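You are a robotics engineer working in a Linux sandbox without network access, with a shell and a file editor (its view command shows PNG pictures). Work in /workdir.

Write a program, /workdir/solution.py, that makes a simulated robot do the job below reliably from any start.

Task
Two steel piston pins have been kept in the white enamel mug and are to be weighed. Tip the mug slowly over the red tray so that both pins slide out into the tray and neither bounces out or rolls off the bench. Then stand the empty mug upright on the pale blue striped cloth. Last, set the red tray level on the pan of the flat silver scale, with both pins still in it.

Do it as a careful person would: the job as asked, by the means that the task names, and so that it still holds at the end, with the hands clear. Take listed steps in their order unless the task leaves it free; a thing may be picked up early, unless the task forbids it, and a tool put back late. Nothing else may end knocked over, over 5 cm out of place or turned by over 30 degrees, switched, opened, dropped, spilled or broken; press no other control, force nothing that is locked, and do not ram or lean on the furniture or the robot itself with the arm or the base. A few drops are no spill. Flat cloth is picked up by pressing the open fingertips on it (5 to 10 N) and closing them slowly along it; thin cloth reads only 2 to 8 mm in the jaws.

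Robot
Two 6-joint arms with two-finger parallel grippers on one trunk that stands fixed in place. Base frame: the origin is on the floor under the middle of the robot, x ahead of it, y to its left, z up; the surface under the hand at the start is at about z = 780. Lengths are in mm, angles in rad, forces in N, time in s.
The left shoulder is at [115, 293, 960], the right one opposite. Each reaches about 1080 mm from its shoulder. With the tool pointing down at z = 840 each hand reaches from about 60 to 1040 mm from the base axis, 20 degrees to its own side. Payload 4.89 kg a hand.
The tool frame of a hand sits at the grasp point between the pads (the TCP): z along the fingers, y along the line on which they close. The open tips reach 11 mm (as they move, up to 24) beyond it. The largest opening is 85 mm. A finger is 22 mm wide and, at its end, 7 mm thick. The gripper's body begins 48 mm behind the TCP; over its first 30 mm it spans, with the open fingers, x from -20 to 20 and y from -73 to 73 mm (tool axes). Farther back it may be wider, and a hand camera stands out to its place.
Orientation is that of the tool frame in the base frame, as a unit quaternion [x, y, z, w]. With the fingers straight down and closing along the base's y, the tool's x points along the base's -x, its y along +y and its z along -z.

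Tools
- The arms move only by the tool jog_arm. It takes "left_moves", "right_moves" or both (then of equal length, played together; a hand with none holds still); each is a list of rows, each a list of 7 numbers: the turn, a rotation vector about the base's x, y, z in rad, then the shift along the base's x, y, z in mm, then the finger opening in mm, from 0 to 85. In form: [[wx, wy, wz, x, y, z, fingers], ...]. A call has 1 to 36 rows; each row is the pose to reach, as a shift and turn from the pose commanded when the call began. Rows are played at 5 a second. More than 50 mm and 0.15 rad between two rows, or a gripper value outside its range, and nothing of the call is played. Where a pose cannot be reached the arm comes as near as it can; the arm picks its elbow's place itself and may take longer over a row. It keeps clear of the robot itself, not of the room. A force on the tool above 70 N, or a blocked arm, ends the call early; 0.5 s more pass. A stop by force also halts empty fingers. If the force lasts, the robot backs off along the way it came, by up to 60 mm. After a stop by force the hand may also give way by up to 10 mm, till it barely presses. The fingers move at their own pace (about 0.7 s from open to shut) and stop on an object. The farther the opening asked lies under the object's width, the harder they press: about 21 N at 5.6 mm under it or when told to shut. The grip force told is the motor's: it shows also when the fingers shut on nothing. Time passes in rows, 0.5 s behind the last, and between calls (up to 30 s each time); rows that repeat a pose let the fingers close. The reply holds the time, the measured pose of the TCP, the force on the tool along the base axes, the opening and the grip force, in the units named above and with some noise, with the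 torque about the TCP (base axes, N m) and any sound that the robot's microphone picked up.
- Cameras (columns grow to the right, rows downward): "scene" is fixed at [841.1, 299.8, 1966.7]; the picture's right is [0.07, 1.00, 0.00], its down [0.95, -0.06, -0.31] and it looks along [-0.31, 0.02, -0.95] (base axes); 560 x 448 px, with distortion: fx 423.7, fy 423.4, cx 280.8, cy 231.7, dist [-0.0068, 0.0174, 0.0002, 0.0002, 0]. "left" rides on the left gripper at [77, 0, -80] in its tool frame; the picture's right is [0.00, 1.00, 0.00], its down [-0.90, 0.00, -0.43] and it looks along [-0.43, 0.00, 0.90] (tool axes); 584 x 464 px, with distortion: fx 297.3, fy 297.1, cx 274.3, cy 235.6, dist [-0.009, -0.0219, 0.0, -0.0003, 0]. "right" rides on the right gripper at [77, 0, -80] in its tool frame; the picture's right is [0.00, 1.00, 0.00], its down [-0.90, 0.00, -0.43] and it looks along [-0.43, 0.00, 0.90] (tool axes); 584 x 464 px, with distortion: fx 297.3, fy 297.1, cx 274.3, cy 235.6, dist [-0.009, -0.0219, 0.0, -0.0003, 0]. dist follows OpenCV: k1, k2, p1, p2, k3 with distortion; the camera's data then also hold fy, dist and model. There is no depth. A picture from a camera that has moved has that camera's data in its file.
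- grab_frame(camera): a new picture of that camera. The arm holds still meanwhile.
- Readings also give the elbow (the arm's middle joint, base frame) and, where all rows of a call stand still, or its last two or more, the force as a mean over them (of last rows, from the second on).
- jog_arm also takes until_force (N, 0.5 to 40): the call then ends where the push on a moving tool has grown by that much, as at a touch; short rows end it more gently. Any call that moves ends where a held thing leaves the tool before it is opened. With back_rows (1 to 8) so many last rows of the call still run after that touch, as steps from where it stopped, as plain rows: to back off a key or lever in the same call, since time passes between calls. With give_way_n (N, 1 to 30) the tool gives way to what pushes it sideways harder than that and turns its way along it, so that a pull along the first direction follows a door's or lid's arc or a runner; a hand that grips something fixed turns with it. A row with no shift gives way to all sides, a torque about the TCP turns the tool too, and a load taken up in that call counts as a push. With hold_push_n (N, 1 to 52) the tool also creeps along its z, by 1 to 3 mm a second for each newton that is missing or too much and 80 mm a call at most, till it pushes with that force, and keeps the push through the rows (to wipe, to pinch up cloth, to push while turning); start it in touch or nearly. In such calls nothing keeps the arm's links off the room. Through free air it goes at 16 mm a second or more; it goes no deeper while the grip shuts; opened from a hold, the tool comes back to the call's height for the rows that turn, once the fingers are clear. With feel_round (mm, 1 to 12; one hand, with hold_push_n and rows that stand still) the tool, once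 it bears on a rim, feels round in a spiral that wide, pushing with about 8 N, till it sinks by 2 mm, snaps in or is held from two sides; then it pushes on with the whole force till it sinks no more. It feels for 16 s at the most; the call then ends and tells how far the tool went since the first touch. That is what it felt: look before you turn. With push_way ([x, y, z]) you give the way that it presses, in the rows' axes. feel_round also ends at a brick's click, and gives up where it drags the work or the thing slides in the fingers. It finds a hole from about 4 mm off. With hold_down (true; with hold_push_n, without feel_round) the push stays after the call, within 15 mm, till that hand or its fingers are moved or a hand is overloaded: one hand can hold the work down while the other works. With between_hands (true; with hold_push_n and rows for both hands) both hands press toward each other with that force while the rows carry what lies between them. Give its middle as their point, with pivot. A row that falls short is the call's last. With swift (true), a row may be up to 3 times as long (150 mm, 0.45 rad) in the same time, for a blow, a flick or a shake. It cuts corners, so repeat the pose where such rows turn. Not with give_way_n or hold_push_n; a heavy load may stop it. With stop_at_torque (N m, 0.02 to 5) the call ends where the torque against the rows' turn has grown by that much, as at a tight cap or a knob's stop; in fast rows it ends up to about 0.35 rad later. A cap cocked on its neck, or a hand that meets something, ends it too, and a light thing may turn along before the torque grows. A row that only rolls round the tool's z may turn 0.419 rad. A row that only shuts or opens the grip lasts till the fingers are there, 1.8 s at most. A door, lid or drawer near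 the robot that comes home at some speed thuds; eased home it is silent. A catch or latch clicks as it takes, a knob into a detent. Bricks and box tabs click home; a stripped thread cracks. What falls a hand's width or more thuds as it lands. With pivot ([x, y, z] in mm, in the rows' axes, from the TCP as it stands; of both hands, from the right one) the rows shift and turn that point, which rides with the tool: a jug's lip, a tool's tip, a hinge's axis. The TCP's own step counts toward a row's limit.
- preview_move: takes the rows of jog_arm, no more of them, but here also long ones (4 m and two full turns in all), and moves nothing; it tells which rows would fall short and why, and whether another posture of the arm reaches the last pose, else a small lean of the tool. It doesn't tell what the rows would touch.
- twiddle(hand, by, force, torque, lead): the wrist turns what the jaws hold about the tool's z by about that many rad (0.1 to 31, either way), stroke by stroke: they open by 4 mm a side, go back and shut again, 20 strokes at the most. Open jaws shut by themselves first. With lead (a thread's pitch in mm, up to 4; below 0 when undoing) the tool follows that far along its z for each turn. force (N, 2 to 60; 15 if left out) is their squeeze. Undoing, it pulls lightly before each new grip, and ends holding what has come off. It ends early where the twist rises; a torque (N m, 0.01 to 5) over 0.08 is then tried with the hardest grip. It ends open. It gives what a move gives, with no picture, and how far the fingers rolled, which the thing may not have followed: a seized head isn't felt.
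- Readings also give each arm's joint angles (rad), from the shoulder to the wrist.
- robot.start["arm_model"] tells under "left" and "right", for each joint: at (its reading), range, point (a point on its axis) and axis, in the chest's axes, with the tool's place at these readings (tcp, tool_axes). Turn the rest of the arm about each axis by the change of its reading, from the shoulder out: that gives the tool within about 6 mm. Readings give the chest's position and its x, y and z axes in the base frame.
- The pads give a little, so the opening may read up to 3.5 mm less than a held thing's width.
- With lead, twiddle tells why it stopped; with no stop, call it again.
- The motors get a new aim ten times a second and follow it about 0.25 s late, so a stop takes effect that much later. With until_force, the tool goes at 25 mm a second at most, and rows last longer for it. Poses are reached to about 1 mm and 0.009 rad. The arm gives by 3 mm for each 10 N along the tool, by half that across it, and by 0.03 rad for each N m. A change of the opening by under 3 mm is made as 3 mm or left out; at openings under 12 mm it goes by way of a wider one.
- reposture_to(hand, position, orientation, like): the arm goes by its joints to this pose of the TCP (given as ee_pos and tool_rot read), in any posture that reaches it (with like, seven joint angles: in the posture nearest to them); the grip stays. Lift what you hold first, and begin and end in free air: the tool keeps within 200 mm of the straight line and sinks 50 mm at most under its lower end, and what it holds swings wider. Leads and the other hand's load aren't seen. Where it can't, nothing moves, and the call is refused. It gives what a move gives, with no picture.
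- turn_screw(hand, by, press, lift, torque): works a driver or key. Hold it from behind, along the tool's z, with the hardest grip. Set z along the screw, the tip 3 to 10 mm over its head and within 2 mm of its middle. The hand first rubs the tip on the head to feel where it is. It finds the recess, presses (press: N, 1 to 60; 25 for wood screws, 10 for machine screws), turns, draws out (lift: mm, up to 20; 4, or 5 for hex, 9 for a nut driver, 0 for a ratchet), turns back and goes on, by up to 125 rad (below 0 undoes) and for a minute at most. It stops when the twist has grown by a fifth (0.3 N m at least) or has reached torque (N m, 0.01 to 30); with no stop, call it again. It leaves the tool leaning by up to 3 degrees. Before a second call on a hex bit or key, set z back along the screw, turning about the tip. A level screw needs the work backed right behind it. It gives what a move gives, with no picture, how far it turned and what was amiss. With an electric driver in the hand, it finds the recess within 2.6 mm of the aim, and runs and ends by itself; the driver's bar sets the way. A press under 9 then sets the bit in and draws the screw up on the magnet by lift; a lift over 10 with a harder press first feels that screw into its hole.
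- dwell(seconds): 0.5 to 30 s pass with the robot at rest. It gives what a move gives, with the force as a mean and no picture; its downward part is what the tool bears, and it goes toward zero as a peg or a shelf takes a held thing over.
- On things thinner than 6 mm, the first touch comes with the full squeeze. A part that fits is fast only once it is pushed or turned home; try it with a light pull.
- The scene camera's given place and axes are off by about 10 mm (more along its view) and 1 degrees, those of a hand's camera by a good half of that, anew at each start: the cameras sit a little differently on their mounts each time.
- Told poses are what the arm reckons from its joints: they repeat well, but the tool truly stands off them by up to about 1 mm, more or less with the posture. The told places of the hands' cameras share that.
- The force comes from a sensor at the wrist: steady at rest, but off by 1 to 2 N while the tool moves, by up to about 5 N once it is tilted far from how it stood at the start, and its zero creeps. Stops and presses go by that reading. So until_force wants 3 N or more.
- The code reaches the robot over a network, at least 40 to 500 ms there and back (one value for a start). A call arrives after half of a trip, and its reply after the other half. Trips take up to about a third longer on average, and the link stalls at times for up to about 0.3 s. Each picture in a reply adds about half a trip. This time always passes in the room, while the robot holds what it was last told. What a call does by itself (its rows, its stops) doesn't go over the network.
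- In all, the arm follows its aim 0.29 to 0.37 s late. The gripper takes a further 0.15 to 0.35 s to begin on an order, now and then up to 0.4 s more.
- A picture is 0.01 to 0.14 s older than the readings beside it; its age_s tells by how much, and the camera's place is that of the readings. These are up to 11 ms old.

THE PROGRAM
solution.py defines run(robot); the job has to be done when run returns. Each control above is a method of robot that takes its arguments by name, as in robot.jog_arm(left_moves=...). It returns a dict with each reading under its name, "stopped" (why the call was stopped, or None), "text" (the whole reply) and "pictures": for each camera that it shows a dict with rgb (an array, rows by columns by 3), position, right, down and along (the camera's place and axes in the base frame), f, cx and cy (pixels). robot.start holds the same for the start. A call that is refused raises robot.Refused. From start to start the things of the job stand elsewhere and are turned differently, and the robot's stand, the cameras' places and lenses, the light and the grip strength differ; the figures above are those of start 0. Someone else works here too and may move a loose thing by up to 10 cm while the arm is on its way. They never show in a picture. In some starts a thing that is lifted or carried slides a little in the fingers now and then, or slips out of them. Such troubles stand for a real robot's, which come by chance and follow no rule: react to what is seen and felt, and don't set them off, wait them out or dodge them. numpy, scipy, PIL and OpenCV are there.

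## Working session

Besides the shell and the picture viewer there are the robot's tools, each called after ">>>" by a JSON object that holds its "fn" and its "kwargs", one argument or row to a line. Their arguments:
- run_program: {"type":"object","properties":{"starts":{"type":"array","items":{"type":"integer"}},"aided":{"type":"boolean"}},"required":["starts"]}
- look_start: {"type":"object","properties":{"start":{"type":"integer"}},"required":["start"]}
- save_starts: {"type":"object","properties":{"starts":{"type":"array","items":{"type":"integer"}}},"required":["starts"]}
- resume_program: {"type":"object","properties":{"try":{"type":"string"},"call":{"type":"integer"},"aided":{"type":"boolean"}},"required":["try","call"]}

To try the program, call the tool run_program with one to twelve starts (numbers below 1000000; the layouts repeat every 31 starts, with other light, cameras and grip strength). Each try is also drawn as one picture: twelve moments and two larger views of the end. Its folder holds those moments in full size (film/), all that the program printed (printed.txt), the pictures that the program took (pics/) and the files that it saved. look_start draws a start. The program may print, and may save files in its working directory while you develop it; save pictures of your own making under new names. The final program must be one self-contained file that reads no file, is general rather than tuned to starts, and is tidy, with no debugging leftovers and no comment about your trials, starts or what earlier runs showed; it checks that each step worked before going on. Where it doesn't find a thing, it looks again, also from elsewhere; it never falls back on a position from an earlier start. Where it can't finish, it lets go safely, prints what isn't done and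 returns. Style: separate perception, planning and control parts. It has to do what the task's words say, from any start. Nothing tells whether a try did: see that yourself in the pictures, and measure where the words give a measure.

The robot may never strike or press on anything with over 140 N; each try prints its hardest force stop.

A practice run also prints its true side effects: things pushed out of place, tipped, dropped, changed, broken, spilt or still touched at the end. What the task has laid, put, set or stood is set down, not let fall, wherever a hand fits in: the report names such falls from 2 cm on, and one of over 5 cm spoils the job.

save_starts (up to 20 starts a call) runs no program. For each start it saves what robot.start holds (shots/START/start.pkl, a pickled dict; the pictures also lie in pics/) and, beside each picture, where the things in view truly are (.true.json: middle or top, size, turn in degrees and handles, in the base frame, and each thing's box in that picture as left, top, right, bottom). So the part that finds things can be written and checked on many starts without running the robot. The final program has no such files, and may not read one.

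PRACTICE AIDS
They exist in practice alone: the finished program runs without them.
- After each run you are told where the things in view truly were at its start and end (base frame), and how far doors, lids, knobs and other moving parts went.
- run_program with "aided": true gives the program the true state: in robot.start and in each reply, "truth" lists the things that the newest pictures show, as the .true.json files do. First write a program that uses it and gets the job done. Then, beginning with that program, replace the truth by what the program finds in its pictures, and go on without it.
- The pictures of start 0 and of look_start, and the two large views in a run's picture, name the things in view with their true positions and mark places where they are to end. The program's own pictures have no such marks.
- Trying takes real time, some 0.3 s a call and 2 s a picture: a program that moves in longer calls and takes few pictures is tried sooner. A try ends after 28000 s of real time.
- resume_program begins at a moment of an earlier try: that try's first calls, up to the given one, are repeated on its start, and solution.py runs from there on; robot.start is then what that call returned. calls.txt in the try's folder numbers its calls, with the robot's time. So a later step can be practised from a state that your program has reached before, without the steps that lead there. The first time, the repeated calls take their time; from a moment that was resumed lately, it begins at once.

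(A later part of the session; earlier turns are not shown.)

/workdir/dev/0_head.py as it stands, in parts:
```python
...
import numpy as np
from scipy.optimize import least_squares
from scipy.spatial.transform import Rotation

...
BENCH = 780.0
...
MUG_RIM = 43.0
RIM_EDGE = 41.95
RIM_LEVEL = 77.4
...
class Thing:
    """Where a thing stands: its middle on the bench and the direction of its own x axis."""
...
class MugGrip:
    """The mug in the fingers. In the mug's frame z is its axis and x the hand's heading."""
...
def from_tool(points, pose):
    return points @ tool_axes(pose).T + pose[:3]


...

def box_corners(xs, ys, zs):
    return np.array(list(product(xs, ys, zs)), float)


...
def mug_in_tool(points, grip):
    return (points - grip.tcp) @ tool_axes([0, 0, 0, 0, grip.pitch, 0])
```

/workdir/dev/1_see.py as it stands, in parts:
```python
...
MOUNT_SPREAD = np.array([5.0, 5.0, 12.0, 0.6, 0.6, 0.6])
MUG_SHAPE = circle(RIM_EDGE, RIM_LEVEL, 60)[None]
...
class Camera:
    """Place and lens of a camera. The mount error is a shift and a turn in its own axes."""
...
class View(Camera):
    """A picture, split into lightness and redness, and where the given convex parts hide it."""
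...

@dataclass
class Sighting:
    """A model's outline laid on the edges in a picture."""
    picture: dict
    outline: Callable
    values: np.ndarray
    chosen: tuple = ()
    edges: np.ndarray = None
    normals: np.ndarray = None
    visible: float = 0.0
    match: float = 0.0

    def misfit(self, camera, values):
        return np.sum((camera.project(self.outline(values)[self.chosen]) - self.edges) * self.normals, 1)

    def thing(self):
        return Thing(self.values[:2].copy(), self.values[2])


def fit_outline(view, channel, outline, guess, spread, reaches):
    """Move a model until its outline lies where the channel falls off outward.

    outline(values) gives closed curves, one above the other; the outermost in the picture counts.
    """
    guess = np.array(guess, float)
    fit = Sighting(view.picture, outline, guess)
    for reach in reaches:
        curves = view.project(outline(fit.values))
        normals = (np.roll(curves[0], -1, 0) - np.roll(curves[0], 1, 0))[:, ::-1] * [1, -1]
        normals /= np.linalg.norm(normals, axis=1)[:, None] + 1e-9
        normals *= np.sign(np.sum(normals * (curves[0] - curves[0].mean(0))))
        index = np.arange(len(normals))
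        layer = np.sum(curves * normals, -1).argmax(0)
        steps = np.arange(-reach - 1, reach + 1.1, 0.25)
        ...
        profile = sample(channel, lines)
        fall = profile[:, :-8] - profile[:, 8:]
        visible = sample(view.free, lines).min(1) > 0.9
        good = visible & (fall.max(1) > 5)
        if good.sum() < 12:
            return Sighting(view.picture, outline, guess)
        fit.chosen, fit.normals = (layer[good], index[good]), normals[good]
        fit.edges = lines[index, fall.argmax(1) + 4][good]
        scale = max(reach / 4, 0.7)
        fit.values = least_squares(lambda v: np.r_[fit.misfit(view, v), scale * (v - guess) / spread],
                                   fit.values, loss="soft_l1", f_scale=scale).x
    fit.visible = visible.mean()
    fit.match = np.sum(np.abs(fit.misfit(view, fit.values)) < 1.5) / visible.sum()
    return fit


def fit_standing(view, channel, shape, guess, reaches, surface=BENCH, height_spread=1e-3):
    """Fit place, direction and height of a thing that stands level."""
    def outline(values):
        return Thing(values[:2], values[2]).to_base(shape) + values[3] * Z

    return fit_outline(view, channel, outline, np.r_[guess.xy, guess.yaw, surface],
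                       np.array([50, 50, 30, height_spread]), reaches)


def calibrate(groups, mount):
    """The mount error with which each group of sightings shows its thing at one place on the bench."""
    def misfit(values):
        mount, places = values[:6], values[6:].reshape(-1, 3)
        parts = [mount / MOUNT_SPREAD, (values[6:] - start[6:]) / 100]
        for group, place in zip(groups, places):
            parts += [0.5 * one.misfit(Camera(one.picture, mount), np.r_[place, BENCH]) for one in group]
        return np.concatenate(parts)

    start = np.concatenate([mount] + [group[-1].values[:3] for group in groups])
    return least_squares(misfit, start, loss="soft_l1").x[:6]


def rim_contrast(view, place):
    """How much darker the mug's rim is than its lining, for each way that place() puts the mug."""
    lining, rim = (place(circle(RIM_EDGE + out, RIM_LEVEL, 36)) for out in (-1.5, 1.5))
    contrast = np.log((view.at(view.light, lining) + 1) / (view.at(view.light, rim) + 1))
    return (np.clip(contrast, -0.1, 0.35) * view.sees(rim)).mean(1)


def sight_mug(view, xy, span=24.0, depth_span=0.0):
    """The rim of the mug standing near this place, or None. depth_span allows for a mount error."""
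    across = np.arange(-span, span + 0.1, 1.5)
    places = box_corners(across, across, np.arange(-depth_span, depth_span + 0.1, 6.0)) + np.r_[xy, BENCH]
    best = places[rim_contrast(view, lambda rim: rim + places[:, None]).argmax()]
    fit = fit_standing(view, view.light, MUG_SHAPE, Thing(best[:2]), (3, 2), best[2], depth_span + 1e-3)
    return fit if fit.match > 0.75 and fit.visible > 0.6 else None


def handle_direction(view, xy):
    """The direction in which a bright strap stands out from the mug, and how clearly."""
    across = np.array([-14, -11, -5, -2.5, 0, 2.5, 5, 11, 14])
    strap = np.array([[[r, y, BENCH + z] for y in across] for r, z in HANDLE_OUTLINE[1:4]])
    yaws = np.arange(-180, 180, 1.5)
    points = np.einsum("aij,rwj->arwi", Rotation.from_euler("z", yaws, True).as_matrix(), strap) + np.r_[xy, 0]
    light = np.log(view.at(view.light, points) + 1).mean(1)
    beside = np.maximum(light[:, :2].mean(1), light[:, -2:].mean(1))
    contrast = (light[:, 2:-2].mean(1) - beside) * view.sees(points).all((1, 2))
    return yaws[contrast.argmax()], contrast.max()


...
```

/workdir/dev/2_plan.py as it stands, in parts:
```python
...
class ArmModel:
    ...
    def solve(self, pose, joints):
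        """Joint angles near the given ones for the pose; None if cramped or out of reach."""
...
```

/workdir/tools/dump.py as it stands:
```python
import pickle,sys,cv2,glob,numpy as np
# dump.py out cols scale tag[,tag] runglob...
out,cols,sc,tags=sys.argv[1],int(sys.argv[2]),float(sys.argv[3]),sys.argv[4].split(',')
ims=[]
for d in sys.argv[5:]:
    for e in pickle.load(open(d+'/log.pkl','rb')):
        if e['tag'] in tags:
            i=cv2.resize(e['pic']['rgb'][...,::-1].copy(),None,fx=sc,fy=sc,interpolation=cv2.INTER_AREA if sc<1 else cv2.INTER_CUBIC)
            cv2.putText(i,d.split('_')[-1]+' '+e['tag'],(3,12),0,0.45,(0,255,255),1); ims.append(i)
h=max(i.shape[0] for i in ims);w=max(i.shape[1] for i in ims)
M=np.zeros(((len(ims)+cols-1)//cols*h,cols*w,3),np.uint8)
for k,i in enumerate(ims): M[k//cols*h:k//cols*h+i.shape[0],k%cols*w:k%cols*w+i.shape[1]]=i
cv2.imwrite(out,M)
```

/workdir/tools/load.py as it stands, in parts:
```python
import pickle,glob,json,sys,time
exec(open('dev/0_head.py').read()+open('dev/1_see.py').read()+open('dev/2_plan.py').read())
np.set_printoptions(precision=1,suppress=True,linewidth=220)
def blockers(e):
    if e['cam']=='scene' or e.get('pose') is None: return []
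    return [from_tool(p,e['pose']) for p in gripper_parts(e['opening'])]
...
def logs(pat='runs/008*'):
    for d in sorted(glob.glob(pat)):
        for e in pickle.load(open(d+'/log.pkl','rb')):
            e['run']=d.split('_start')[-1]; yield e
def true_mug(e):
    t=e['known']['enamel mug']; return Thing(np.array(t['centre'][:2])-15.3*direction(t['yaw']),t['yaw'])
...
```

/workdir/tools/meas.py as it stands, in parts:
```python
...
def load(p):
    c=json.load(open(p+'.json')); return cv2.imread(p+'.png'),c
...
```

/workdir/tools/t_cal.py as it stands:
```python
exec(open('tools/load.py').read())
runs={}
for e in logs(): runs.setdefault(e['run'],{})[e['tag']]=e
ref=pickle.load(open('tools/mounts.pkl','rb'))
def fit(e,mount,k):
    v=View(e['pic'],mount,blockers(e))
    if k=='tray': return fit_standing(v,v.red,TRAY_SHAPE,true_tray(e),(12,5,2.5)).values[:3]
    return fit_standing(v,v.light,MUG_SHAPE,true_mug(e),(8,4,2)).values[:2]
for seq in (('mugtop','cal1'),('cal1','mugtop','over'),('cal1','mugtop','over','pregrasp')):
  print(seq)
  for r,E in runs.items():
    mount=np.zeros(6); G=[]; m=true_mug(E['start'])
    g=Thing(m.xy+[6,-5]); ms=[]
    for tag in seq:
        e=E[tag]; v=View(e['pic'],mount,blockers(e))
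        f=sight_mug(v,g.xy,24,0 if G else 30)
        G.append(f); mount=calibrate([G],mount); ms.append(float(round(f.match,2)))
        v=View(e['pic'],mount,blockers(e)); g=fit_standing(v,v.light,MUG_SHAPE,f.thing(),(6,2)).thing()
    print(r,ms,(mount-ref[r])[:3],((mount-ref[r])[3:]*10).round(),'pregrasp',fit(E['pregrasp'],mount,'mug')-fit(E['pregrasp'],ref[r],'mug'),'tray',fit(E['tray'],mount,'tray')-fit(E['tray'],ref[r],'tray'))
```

View /workdir/view/a.png

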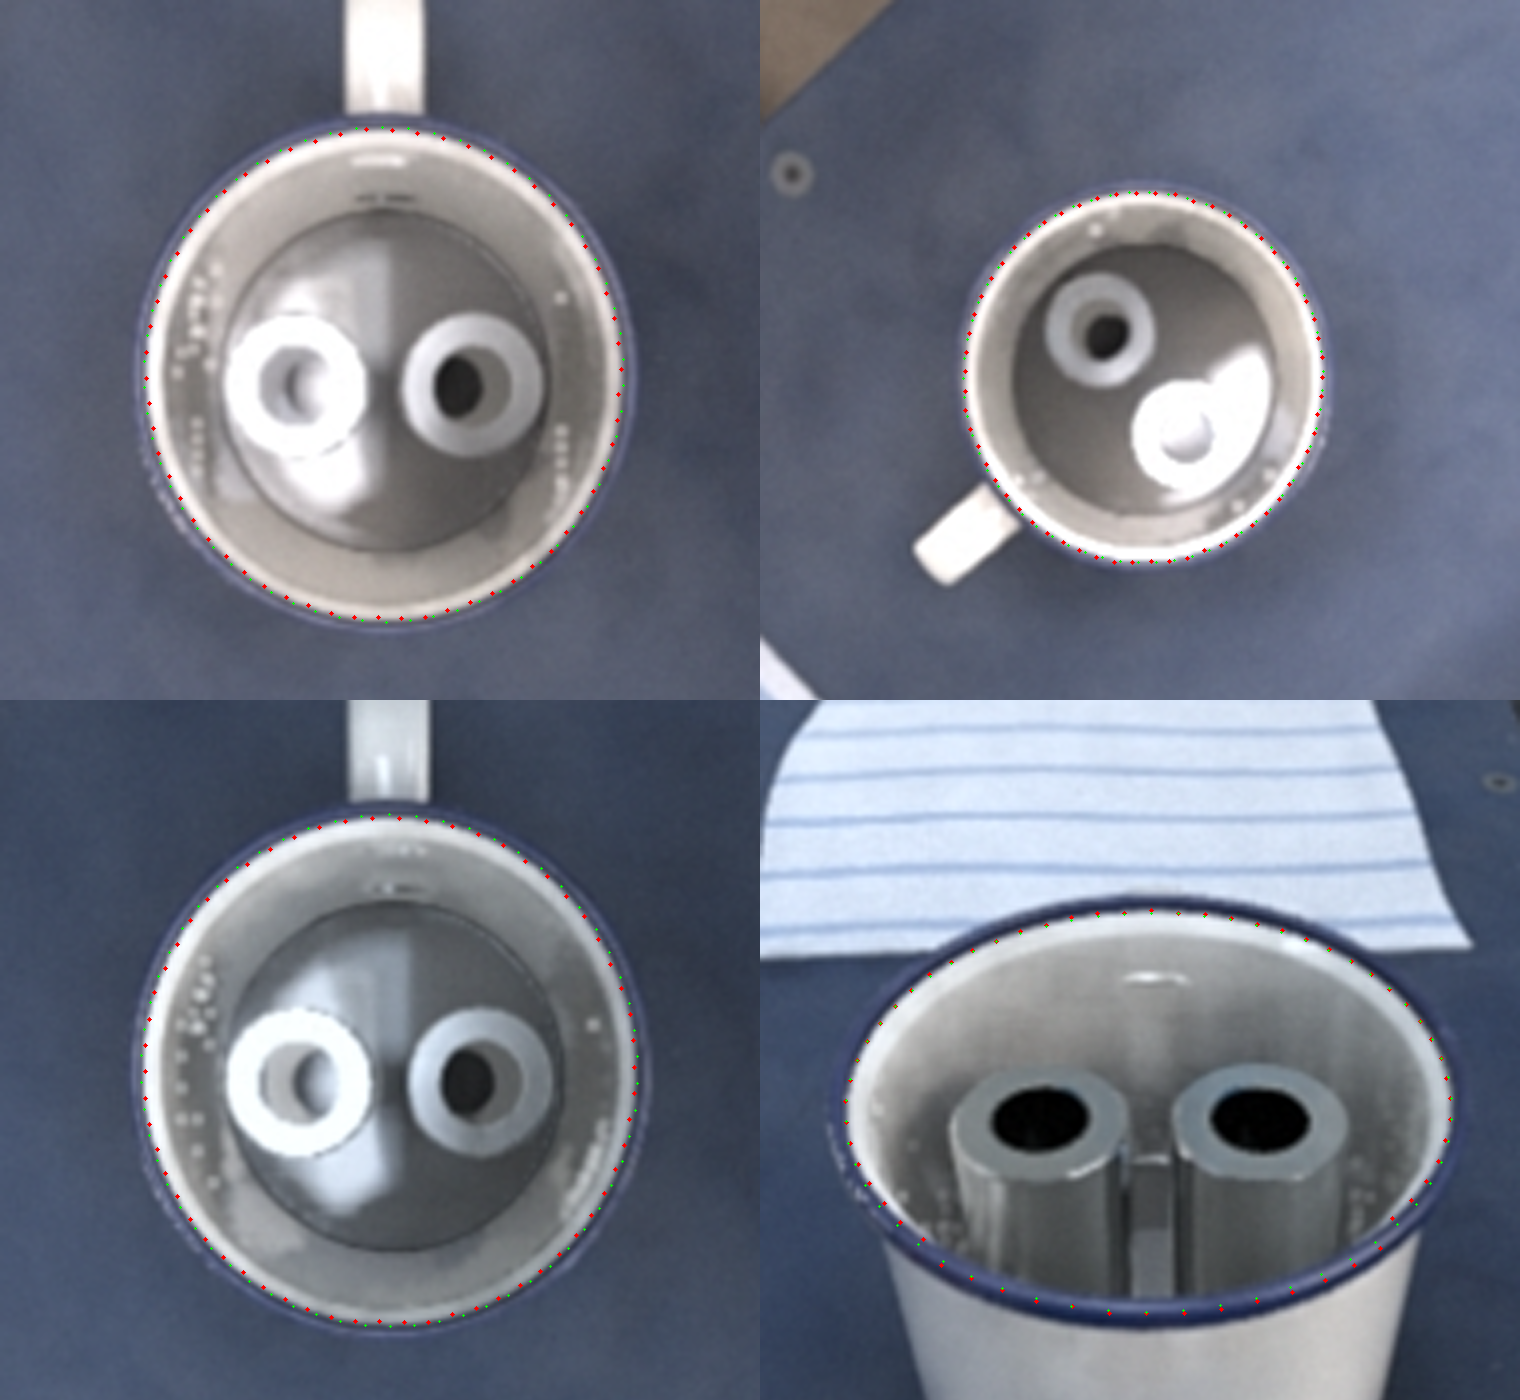

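```bash
cd /workdir; cat > tools/v2.py <<'EOF'
exec(open('tools/load.py').read())
runs={}
for e in logs('runs/008_start2'): runs.setdefault(e['run'],{})[e['tag']]=e
for tag in ('mugtop','cal1'):
    e=runs['2'][tag]; v=View(e['pic'],np.zeros(6),blockers(e)); m=true_mug(e)
    f=sight_mug(v,m.xy+[6,-5],24,30); print(f.values,f.match,np.std(f.misfit(v,f.values)),calibrate([[f]],np.zeros(6)))
    for z in (750,760,770):
        f=fit_standing(v,v.light,MUG_SHAPE,f.thing(),(3,2),z,30); print('  ',f.values,f.match,np.std(f.misfit(v,f.values)),calibrate([[f]],np.zeros(6)))
EOF
python tools/v2.py
```

```text
[342.4 340.1   0.7 758.9] 1.0 0.17713465312678298 [-0.   0.  -0.2  0.   0.   0. ]
   [342.4 340.1   0.7 758.7] 1.0 0.1602856288593206 [-0.   0.  -0.2  0.   0.   0. ]
   [342.4 340.1   0.6 758.7] 1.0 0.1616067119404025 [-0.   0.  -0.2 -0.   0.  -0. ]
   [342.4 340.1   4.  759.3] 1.0 0.17301671465429902 [-0.   0.  -0.2  0.   0.   0. ]
[336.8 338.2   0.  760.1] 1.0 0.22564357929293052 [-0.   0.  -0.2 -0.  -0.   0. ]
   [336.8 338.2   0.1 760. ] 1.0 0.20355998745613618 [-0.   0.  -0.2 -0.  -0.  -0. ]
   [336.8 338.2   0.1 759.9] 1.0 0.2008714654981353 [-0.   0.  -0.2 -0.  -0.  -0. ]
   [336.8 338.2   2.9 760.7] 1.0 0.23330296826169192 [-0.   0.  -0.1 -0.  -0.   0. ]
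```

```bash
cd /workdir; python - <<'EOF'
s=open('dev/1_see.py').read()
a=s.index("@dataclass\nclass Sighting")
s=s[:a]+'''def robust_fit(misfit, start, expected, spread, outlier):
    """Values that make the pixel misfits small, held loosely to what is expected."""
    values = start
    for _ in range(6):
        error = misfit(values)
        slopes = np.stack([misfit(values + step) - error for step in np.diag(spread / 1000)], 1) * 1000
        weighted = slopes.T / (1 + (error / outlier) ** 2) / 4
        gradient = weighted @ error + (values - expected) / spread
        values = values - spread * np.linalg.solve(weighted @ slopes + np.eye(len(values)), gradient)
    return values


'''+s[a:]
s=s.replace('''        scale = max(reach / 4, 0.7)
        fit.values = least_squares(lambda v: np.r_[fit.misfit(view, v), scale * (v - guess) / spread],
                                   fit.values, loss="soft_l1", f_scale=scale).x
''','''        fit.values = robust_fit(lambda values: fit.misfit(view, values), fit.values, guess, spread, reach / 3)
''')
a=s.index("    def misfit(values):\n        mount, places"); b=s.index("def rim_contrast")
s=s[:a]+'''    def misfit(values):
        return np.concatenate([one.misfit(Camera(one.picture, values[:6]), np.r_[place, BENCH])
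                               for group, place in zip(groups, values[6:].reshape(-1, 3)) for one in group])

    places = np.concatenate([group[-1].values[:3] for group in groups])
    spread = np.r_[MOUNT_SPREAD, np.full(len(places), 50.0)]
    return robust_fit(misfit, np.r_[mount, places], np.r_[np.zeros(6), places], spread, 2.0)[:6]


'''+s[b:]
open('dev/1_see.py','w').write(s)
s=open('dev/0_head.py').read()
s=s.replace("from scipy.optimize import least_squares\n","")
open('dev/0_head.py','w').write(s)
EOF
sed -i 's/^import pickle,glob,json,sys,time/import pickle,glob,json,sys,time\nfrom scipy.optimize import least_squares/' tools/load.py
time python tools/t_cal.py
```

```text
('mugtop', 'cal1')
1 [1.0, 1.0] [-1.6 -0.4 -0.7] [-1.  2.  8.] pregrasp [ 1.  -0.1] tray [ 0.2  0.7 -0.7]
12 [1.0, 1.0] [ 0.3  2.9 -0.9] [ 6. -1.  4.] pregrasp [-0.2  1.3] tray [-1.3  0.3 -0.5]Traceback (most recent call last):
  File "/workdir/tools/t_cal.py", line 17, in <module>
    G.append(f); mount=calibrate([G],mount); ms.append(float(round(f.match,2)))
                       ~~~~~~~~~^^^^^^^^^^^
  File "<string>", line 336, in calibrate
AttributeError: 'NoneType' object has no attribute 'values'

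real	0m2.187s
user	0m2.036s
sys	0m0.359s
```

```bash
cd /workdir; cat > tools/v2.py <<'EOF'
exec(open('tools/load.py').read())
runs={}
for e in logs('runs/008_start15'): runs.setdefault(e['run'],{})[e['tag']]=e
e=runs['15']['mugtop']; v=View(e['pic'],np.zeros(6),blockers(e)); m=true_mug(e)
xy=m.xy+[6,-5]; across=np.arange(-24,24.1,1.5)
places = box_corners(across, across, np.arange(-30,30.1, 6.0)) + np.r_[xy, BENCH]
c=rim_contrast(v, lambda rim: rim + places[:, None]); o=np.argsort(-c)[:8]; print(np.c_[places[o],c[o]*100])
best=places[o[0]]
for R in ((3,),(3,2),(4,3,2)):
    f=fit_standing(v, v.light, MUG_SHAPE, Thing(best[:2]), R, best[2], 30); print(f.values,f.match)
f=sight_mug(v,xy,24,30); mount=calibrate([[f]],np.zeros(6)); print(mount)
e=runs['15']['cal1']; v=View(e['pic'],mount,blockers(e))
places = box_corners(across, across, [0]) + np.r_[f.values[:2], BENCH]
c=rim_contrast(v, lambda rim: rim + places[:, None]); o=np.argsort(-c)[:4]; print(np.c_[places[o],c[o]*100])
best=places[o[0]]
for R in ((3,),(3,2),(4,3,2)):
    f=fit_standing(v, v.light, MUG_SHAPE, Thing(best[:2]), R, best[2]); print(f.values,f.match,f.visible)
EOF
python tools/v2.py
```

```text
[[337.  342.8 786.   35. ]
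 [337.  342.8 792.   34.9]
 [338.5 342.8 792.   33.9]
 [335.5 342.8 792.   33.8]
 [337.  341.3 792.   33.8]
 [335.5 342.8 786.   33.4]
 [335.5 341.3 792.   33. ]
 [337.  344.3 792.   32.8]]
[336.5 342.4   0.1 787.6] 1.0
[336.5 342.4   0.  787.6] 1.0
[336.5 342.4  -0.  787.5] 1.0
[-0. -0.  0.  0. -0. -0.]
[[344.  342.4 780.   21.2]
 [345.5 342.4 780.   19.9]
 [345.5 343.9 780.   16.9]
 [344.  343.9 780.   16. ]]
[344.7 342.6 -12.3 780. ] 0.0 1.0
[344.6 342.5  28.7 780. ] 0.0 1.0
[344.7 342.4 -10.8 780. ] 0.0 1.0
```

```bash
cd /workdir; python - <<'EOF'
s=open('dev/1_see.py').read()
s=s.replace('''    values: np.ndarray
    chosen''','''    values: np.ndarray
    spread: np.ndarray
    chosen''').replace("Sighting(view.picture, outline, guess)","Sighting(view.picture, outline, guess, spread)")
s=s.replace('''def fit_standing(view, channel, shape, guess, reaches, surface=BENCH, height_spread=1e-3):''','''def fit_standing(view, channel, shape, guess, reaches, surface=BENCH, yaw_spread=30.0, height_spread=0.0):''')
s=s.replace("np.array([50, 50, 30, height_spread]), reaches)","np.array([50, 50, yaw_spread, height_spread]) + 1e-3, reaches)")
s=s.replace("spread = np.r_[MOUNT_SPREAD, np.full(len(places), 50.0)]","spread = np.concatenate([MOUNT_SPREAD] + [group[-1].spread[:3] for group in groups])")
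s=s.replace("(3, 2), best[2], depth_span + 1e-3)","(3, 2), best[2], 0.0, depth_span)")
open('dev/1_see.py','w').write(s)
s=open('tools/t_cal.py').read()
s=s.replace("true_mug(e),(8,4,2))","true_mug(e),(8,4,2),BENCH,0)").replace("f.thing(),(6,2))","f.thing(),(6,2),BENCH,0)")
open('tools/t_cal.py','w').write(s)
EOF
time python tools/t_cal.py
```

```text
('mugtop', 'cal1')
1 [1.0, 1.0] [-1.6 -0.1 -2.5] [-2.  2.  8.] pregrasp [ 0.8 -0.1] tray [ 0.2  0.7 -0.7]
12 [1.0, 1.0] [ 0.3  3.  -1.4] [ 6. -1.  4.] pregrasp [-0.2  1. ] tray [-1.4  0.3 -0.4]
15 [1.0, 1.0] [ 1.5 -0.1 -1.3] [-0. -3.  1.] pregrasp [-0.5 -0. ] tray [-0.4 -0.3 -0.2]
2 [1.0, 1.0] [ 2.8  0.7 -1.5] [ 2. -6.  1.] pregrasp [-0.8 -0. ] tray [-0.8 -1.2 -0.2]
3 [1.0, 1.0] [-0.8  1.4 -1.8] [2. 2. 1.] pregrasp [0.1 0.3] tray [-0.7  0.5 -0. ]
6 [1.0, 1.0] [ 1.8 -0.3 -1.6] [-1. -5.  0.] pregrasp [-0.4 -0.6] tray [-0.2 -1.  -0.1]
('cal1', 'mugtop', 'over')
1 [1.0, 1.0, 1.0] [ 0.1 -0.6 -2.7] [-3. -1.  5.] pregrasp [ 0.3 -0.5] tray [ 0.2 -0.1 -0.5]
12 [1.0, 1.0, 0.95] [-0.7  0.6 -1.8] [ 0.  3. -0.] pregrasp [-0.   0.2] tray [-0.3  0.6  0.1]
15 [1.0, 1.0, 1.0] [ 0.5 -0.6 -1.3] [-2. -1.  2.] pregrasp [-0.2 -0.1] tray [-0.1  0.  -0.2]
2 [1.0, 1.0, 0.98] [ 0.7 -1.1 -1.6] [-3. -2.  2.] pregrasp [-0.2 -0.8] tray [ 0.1 -0.3 -0.2]
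3 [1.0, 1.0, 1.0] [-0.6  0.6 -1.8] [ 0.  2. -1.] pregrasp [0. 0.] tray [-0.2  0.3  0.2]
6 [1.0, 1.0, 1.0] [-0.  -1.2 -1.8] [-3. -1.  1.] pregrasp [ 0.2 -0.9] tray [ 0.2 -0.3 -0.1]
('cal1', 'mugtop', 'over', 'pregrasp')
1 [1.0, 1.0, 1.0, 0.85] [ 0.1 -0.8 -2. ] [-3. -1.  4.] pregrasp [ 0.3 -0.5] tray [ 0.3 -0.  -0.4]
12 [1.0, 1.0, 0.95, 0.88] [-0.8  1.2 -1.6] [ 1.  3. -1.] pregrasp [-0.1  0.5] tray [-0.3  0.6  0.2]
15 [1.0, 1.0, 1.0, 0.92] [ 0.4  0.2 -1. ] [-0. -1.  1.] pregrasp [-0.2  0.3] tray [-0.2  0.2 -0.1]
2 [1.0, 1.0, 0.98, 0.93] [-0.1 -0.4 -1.1] [-1. -0.  1.] pregrasp [ 0.1 -0.3] tray [ 0.  -0.1 -0.1]
3 [1.0, 1.0, 1.0, 0.8] [-0.4  0.2 -1.2] [-0.  1. -0.] pregrasp [ 0.1 -0.1] tray [-0.1  0.2  0.1]
6 [1.0, 1.0, 1.0, 0.88] [ 0.7 -2.  -1.1] [-5. -2.  2.] pregrasp [ 0.  -1.4] tray [ 0.4 -0.6 -0.2]
real	0m13.580s
user	0m12.771s
sys	0m1.143s
```

```bash
cd /workdir; sed -i 's/RIM_EDGE = 41.95/RIM_EDGE = 41.7/' dev/0_head.py; python - <<'EOF'
s=open('dev/1_see.py').read()
a=s.index("def handle_direction")
s=s[:a]+'''def sight_held_mug(view, pose, handle):
    """How the mug sits in the fingers, from its rim; None if the rim is not there."""
    def place(points, values):
        x, z, pitch = np.moveaxis(values[..., None, :], -1, 0)
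        along, up = points[:, 0] - x, points[:, 2] - z
        cos, sin = np.cos(np.radians(pitch)), np.sin(np.radians(pitch))
        tool = np.broadcast_arrays(along * cos + up * sin, -points[:, 1], along * sin - up * cos)
        return from_tool(np.stack(tool, -1), pose)

    grips = box_corners(np.arange(-36, 6, 2.0), np.arange(38, 82, 2.0), np.arange(34, 110, 3.0))
    best = grips[rim_contrast(view, lambda rim: place(rim, grips)).argmax()]
    fit = fit_outline(view, view.light, lambda values: place(MUG_SHAPE[0], values)[None],
                      best, np.full(3, 10.0), (7, 4, 3))
    if fit.match < 0.5 or fit.visible < 0.4:
        return None
    return MugGrip(np.array([fit.values[0], 0.0, fit.values[1]]), fit.values[2], handle)


'''+s[a:]
open('dev/1_see.py','w').write(s)
EOF
cat > tools/t_held.py <<'EOF'
exec(open('tools/load.py').read())
ref=pickle.load(open('tools/mounts.pkl','rb'))
_f=fit_outline
def fit_outline(*a):
    global last; last=_f(*a); return last
o={}
for e in logs():
    if e['tag'] in ('ingrasp','gripped','lifted2','arrive','turned','t98','tend','tup','back','upright','cloth','set','released'):
        v=View(e['pic'],ref[e['run']]); t=time.time(); g=sight_held_mug(v,e['pose'],0); t=time.time()-t
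        m=e['known']['enamel mug']; s='%s(%.2f)'%(e['tag'][:4],last.match)
        if g:
            c=from_tool(mug_in_tool(np.array([[15.3,0,40]]),g),e['pose'])[0]
            s+=' %.0f,%.0f,%.0f e%.0f/%.0f'%(g.tcp[0],g.tcp[2],g.pitch,np.linalg.norm(c-m['centre']),abs(g.pitch-e['pose'][4])-m['tilt'])
        o.setdefault(e['run'],[]).append(s)
for r in o: print(r,' | '.join(o[r]))
print(t)
EOF
python tools/t_held.py
```

```text
1 ingr(0.58) -4,50,70 e1/2 | grip(0.72) -3,48,71 e3/3 | lift(0.72) -3,48,71 e3/3 | arri(0.58) -9,56,65 e5/2 | turn(0.58) -4,49,71 e3/3 | t98(0.43) | tend(0.58) -9,55,66 e5/-2 | tup(0.58) -8,54,66 e5/-2 | back(0.63) -3,49,71 e3/3 | upri(0.65) -4,49,71 e3/2 | clot(0.58) -9,55,65 e5/3 | set(0.62) -4,49,71 e3/3 | rele(0.15)
12 ingr(0.61) -5,54,59 e2/3 | grip(0.65) -5,53,60 e1/2 | lift(0.62) -5,53,59 e2/2
15 ingr(0.51) -7,55,57 e1/4 | grip(0.61) -8,54,59 e1/3 | lift(0.72) -8,66,85 e1/-1 | arri(0.68) -8,66,85 e2/-1 | turn(0.65) -10,67,85 e4/-2 | t98(0.72) -11,67,84 e4/-2 | tend(0.75) -11,67,82 e3/-1 | tup(0.72) -11,67,82 e5/-2 | back(0.67) -10,67,83 e3/-1 | upri(0.72) -11,66,76 e1/-1 | clot(0.70) -10,67,77 e2/-1 | set(0.80) -8,58,71 e1/-1 | rele(0.72) -0,69,69 e1/-1
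2 ingr(0.68) -7,52,67 e2/1 | grip(0.73) -7,52,67 e2/1 | lift(0.75) -7,52,67 e1/1 | arri(0.70) -8,58,67 e3/2 | turn(0.67) -17,66,59 e3/-2 | t98(0.65) -19,63,69 e4/-1 | tend(0.68) -18,63,70 e3/-1 | tup(0.72) -19,64,69 e4/-2 | back(0.68) -19,63,70 e4/-1 | upri(0.73) -18,66,61 e2/1 | clot(0.83) -17,68,66 e1/0 | set(0.72) -18,67,68 e3/1 | rele(0.27)
3 ingr(0.63) -8,54,66 e4/2 | grip(0.63) -8,53,66 e3/2 | lift(0.65) -8,53,66 e2/2 | arri(0.68) -8,53,66 e3/2 | turn(0.90) -8,50,68 e2/-0 | t98(0.78) -8,51,67 e2/-0 | tend(0.65) -8,52,66 e3/-2 | tup(0.72) -7,51,67 e2/-1 | back(0.72) -8,51,67 e3/-1 | upri(0.65) -8,54,66 e3/2 | clot(0.68) -7,53,66 e3/2 | set(0.63) -8,53,66 e4/2 | rele(0.30)
6 ingr(0.81) -3,48,70 e3/2 | grip(0.47) | lift(0.79) -3,48,70 e3/2 | arri(0.81) -3,48,70 e2/2 | turn(0.64) -3,48,70 e4/2 | t98(0.55) -7,54,64 e4/-4 | tend(0.58) -7,53,66 e3/-2 | tup(0.53) -7,54,65 e3/-3 | back(0.49) | upri(0.60) -7,54,65 e3/3 | clot(0.55) -8,55,65 e4/3 | set(0.57) -8,55,65 e4/3 | rele(0.33)
0.35210490226745605
```

```bash
cd /workdir; python - <<'EOF'
s=open('dev/1_see.py').read()
s=s.replace("x, z, pitch = np.moveaxis(values[..., None, :], -1, 0)","x, y, z, pitch = np.moveaxis(values[..., None, :], -1, 0)").replace("-points[:, 1], along","y - points[:, 1], along")
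s=s.replace("grips = box_corners(np.arange(-36, 6, 2.0), np.arange(38, 82, 2.0), np.arange(34, 110, 3.0))","grips = grid(np.arange(-36, 6, 2.0), [0], np.arange(38, 82, 2.0), np.arange(34, 110, 3.0))")
s=s.replace("best, np.full(3, 10.0), (7, 4, 3))","best, np.array([10, 3, 10, 10]), (9, 6, 4, 3))").replace("MugGrip(np.array([fit.values[0], 0.0, fit.values[1]]), fit.values[2], handle)","MugGrip(fit.values[:3] * [1, 0, 1], fit.values[3], handle)")
s=s.replace("< 1.5) / visible.sum()","< 0.75 * reaches[-1]) / visible.sum()")
s=s.replace("box_corners(","grid(")
open('dev/1_see.py','w').write(s)
for f in ('dev/0_head.py','dev/2_plan.py'):
    s=open(f).read()
    s=s.replace('''def box_corners(xs, ys, zs):
    return np.array(list(product(xs, ys, zs)), float)''','''def grid(*choices):
    return np.array(list(product(*choices)), float)''').replace("box_corners(","grid(")
    open(f,'w').write(s)
EOF
python tools/t_held.py; python tools/dump.py view/a.png 3 0.9 gripped,t98 runs/008_start{1,6,3}
```

```text
1 ingr(1.00) -6,52,68 e1/0 | grip(1.00) -6,52,68 e1/0 | lift(1.00) -6,51,68 e1/0 | arri(1.00) -6,52,68 e1/-1 | turn(1.00) -6,52,68 e1/0 | t98(0.62) -4,52,60 e1/-8 | tend(0.95) -6,51,69 e1/1 | tup(0.95) -6,51,68 e2/0 | back(1.00) -6,52,68 e2/0 | upri(1.00) -6,52,68 e1/-1 | clot(1.00) -6,51,68 e1/0 | set(1.00) -6,52,68 e1/0 | rele(0.40)
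12 ingr(1.00) -4,52,61 e0/0 | grip(1.00) -4,52,61 e0/0 | lift(1.00) -4,51,61 e1/-0
15 ingr(1.00) -6,52,61 e0/1 | grip(1.00) -7,53,61 e0/0 | lift(1.00) -7,65,86 e1/0 | arri(1.00) -7,65,86 e1/0 | turn(1.00) -8,65,86 e1/0 | t98(1.00) -8,64,87 e1/0 | tend(0.98) -8,64,84 e1/1 | tup(0.98) -9,64,84 e1/0 | back(1.00) -8,65,84 e0/0 | upri(1.00) -10,65,78 e0/1 | clot(1.00) -9,65,78 e1/-0 | set(1.00) -8,58,71 e1/-0 | rele(1.00) 0,68,70 e1/0
2 ingr(1.00) -6,51,68 e1/0 | grip(1.00) -6,51,68 e0/0 | lift(1.00) -6,51,68 e1/0 | arri(1.00) -6,56,68 e1/0 | turn(1.00) -16,63,61 e1/0 | t98(0.98) -16,60,71 e2/1 | tend(0.97) -16,60,72 e1/1 | tup(0.98) -16,60,71 e2/0 | back(1.00) -17,60,71 e2/0 | upri(1.00) -17,64,62 e0/-0 | clot(1.00) -17,67,67 e1/-1 | set(1.00) -17,65,69 e1/1 | rele(0.42)
3 ingr(1.00) -6,51,68 e1/0 | grip(1.00) -6,51,68 e1/0 | lift(1.00) -7,51,68 e1/0 | arri(1.00) -6,51,68 e1/0 | turn(1.00) -7,50,68 e2/0 | t98(1.00) -7,50,68 e2/0 | tend(1.00) -6,50,68 e2/0 | tup(1.00) -6,50,68 e2/0 | back(1.00) -7,50,68 e2/0 | upri(1.00) -6,51,68 e1/0 | clot(1.00) -6,51,68 e1/0 | set(1.00) -6,51,68 e1/0 | rele(0.45)
6 ingr(0.91) -3,48,70 e3/2 | grip(1.00) -6,51,68 e1/0 | lift(0.87) -3,48,70 e3/3 | arri(1.00) -6,51,68 e1/0 | turn(0.70) -3,48,70 e3/2 | t98(0.64) -7,54,64 e4/-4 | tend(0.66) -7,54,65 e3/-3 | tup(0.64) -7,54,65 e3/-3 | back(1.00) -5,51,67 e1/-1 | upri(1.00) -6,51,68 e1/0 | clot(1.00) -6,52,68 e1/0 | set(1.00) -6,52,68 e1/0 | rele(0.58) -25,75,39 e62/30
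0.3489706516265869
```

View /workdir/view/a.png

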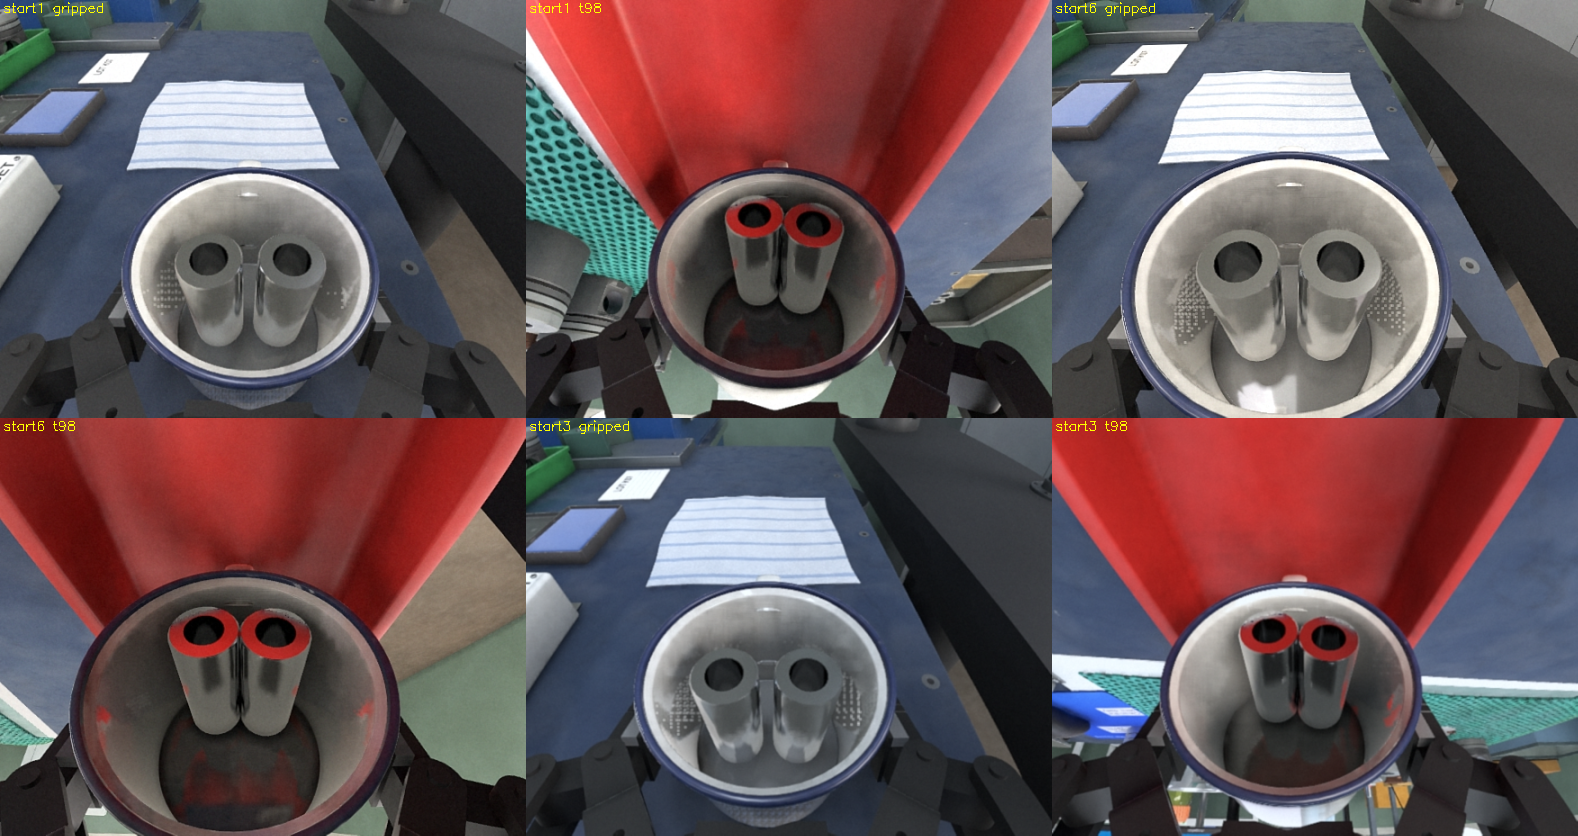

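```bash
cd /workdir; python tools/dump.py view/a.png 4 0.66 arrive,turned,tup,back runs/008_start{1,6,3}
```

```text
(no output)
```

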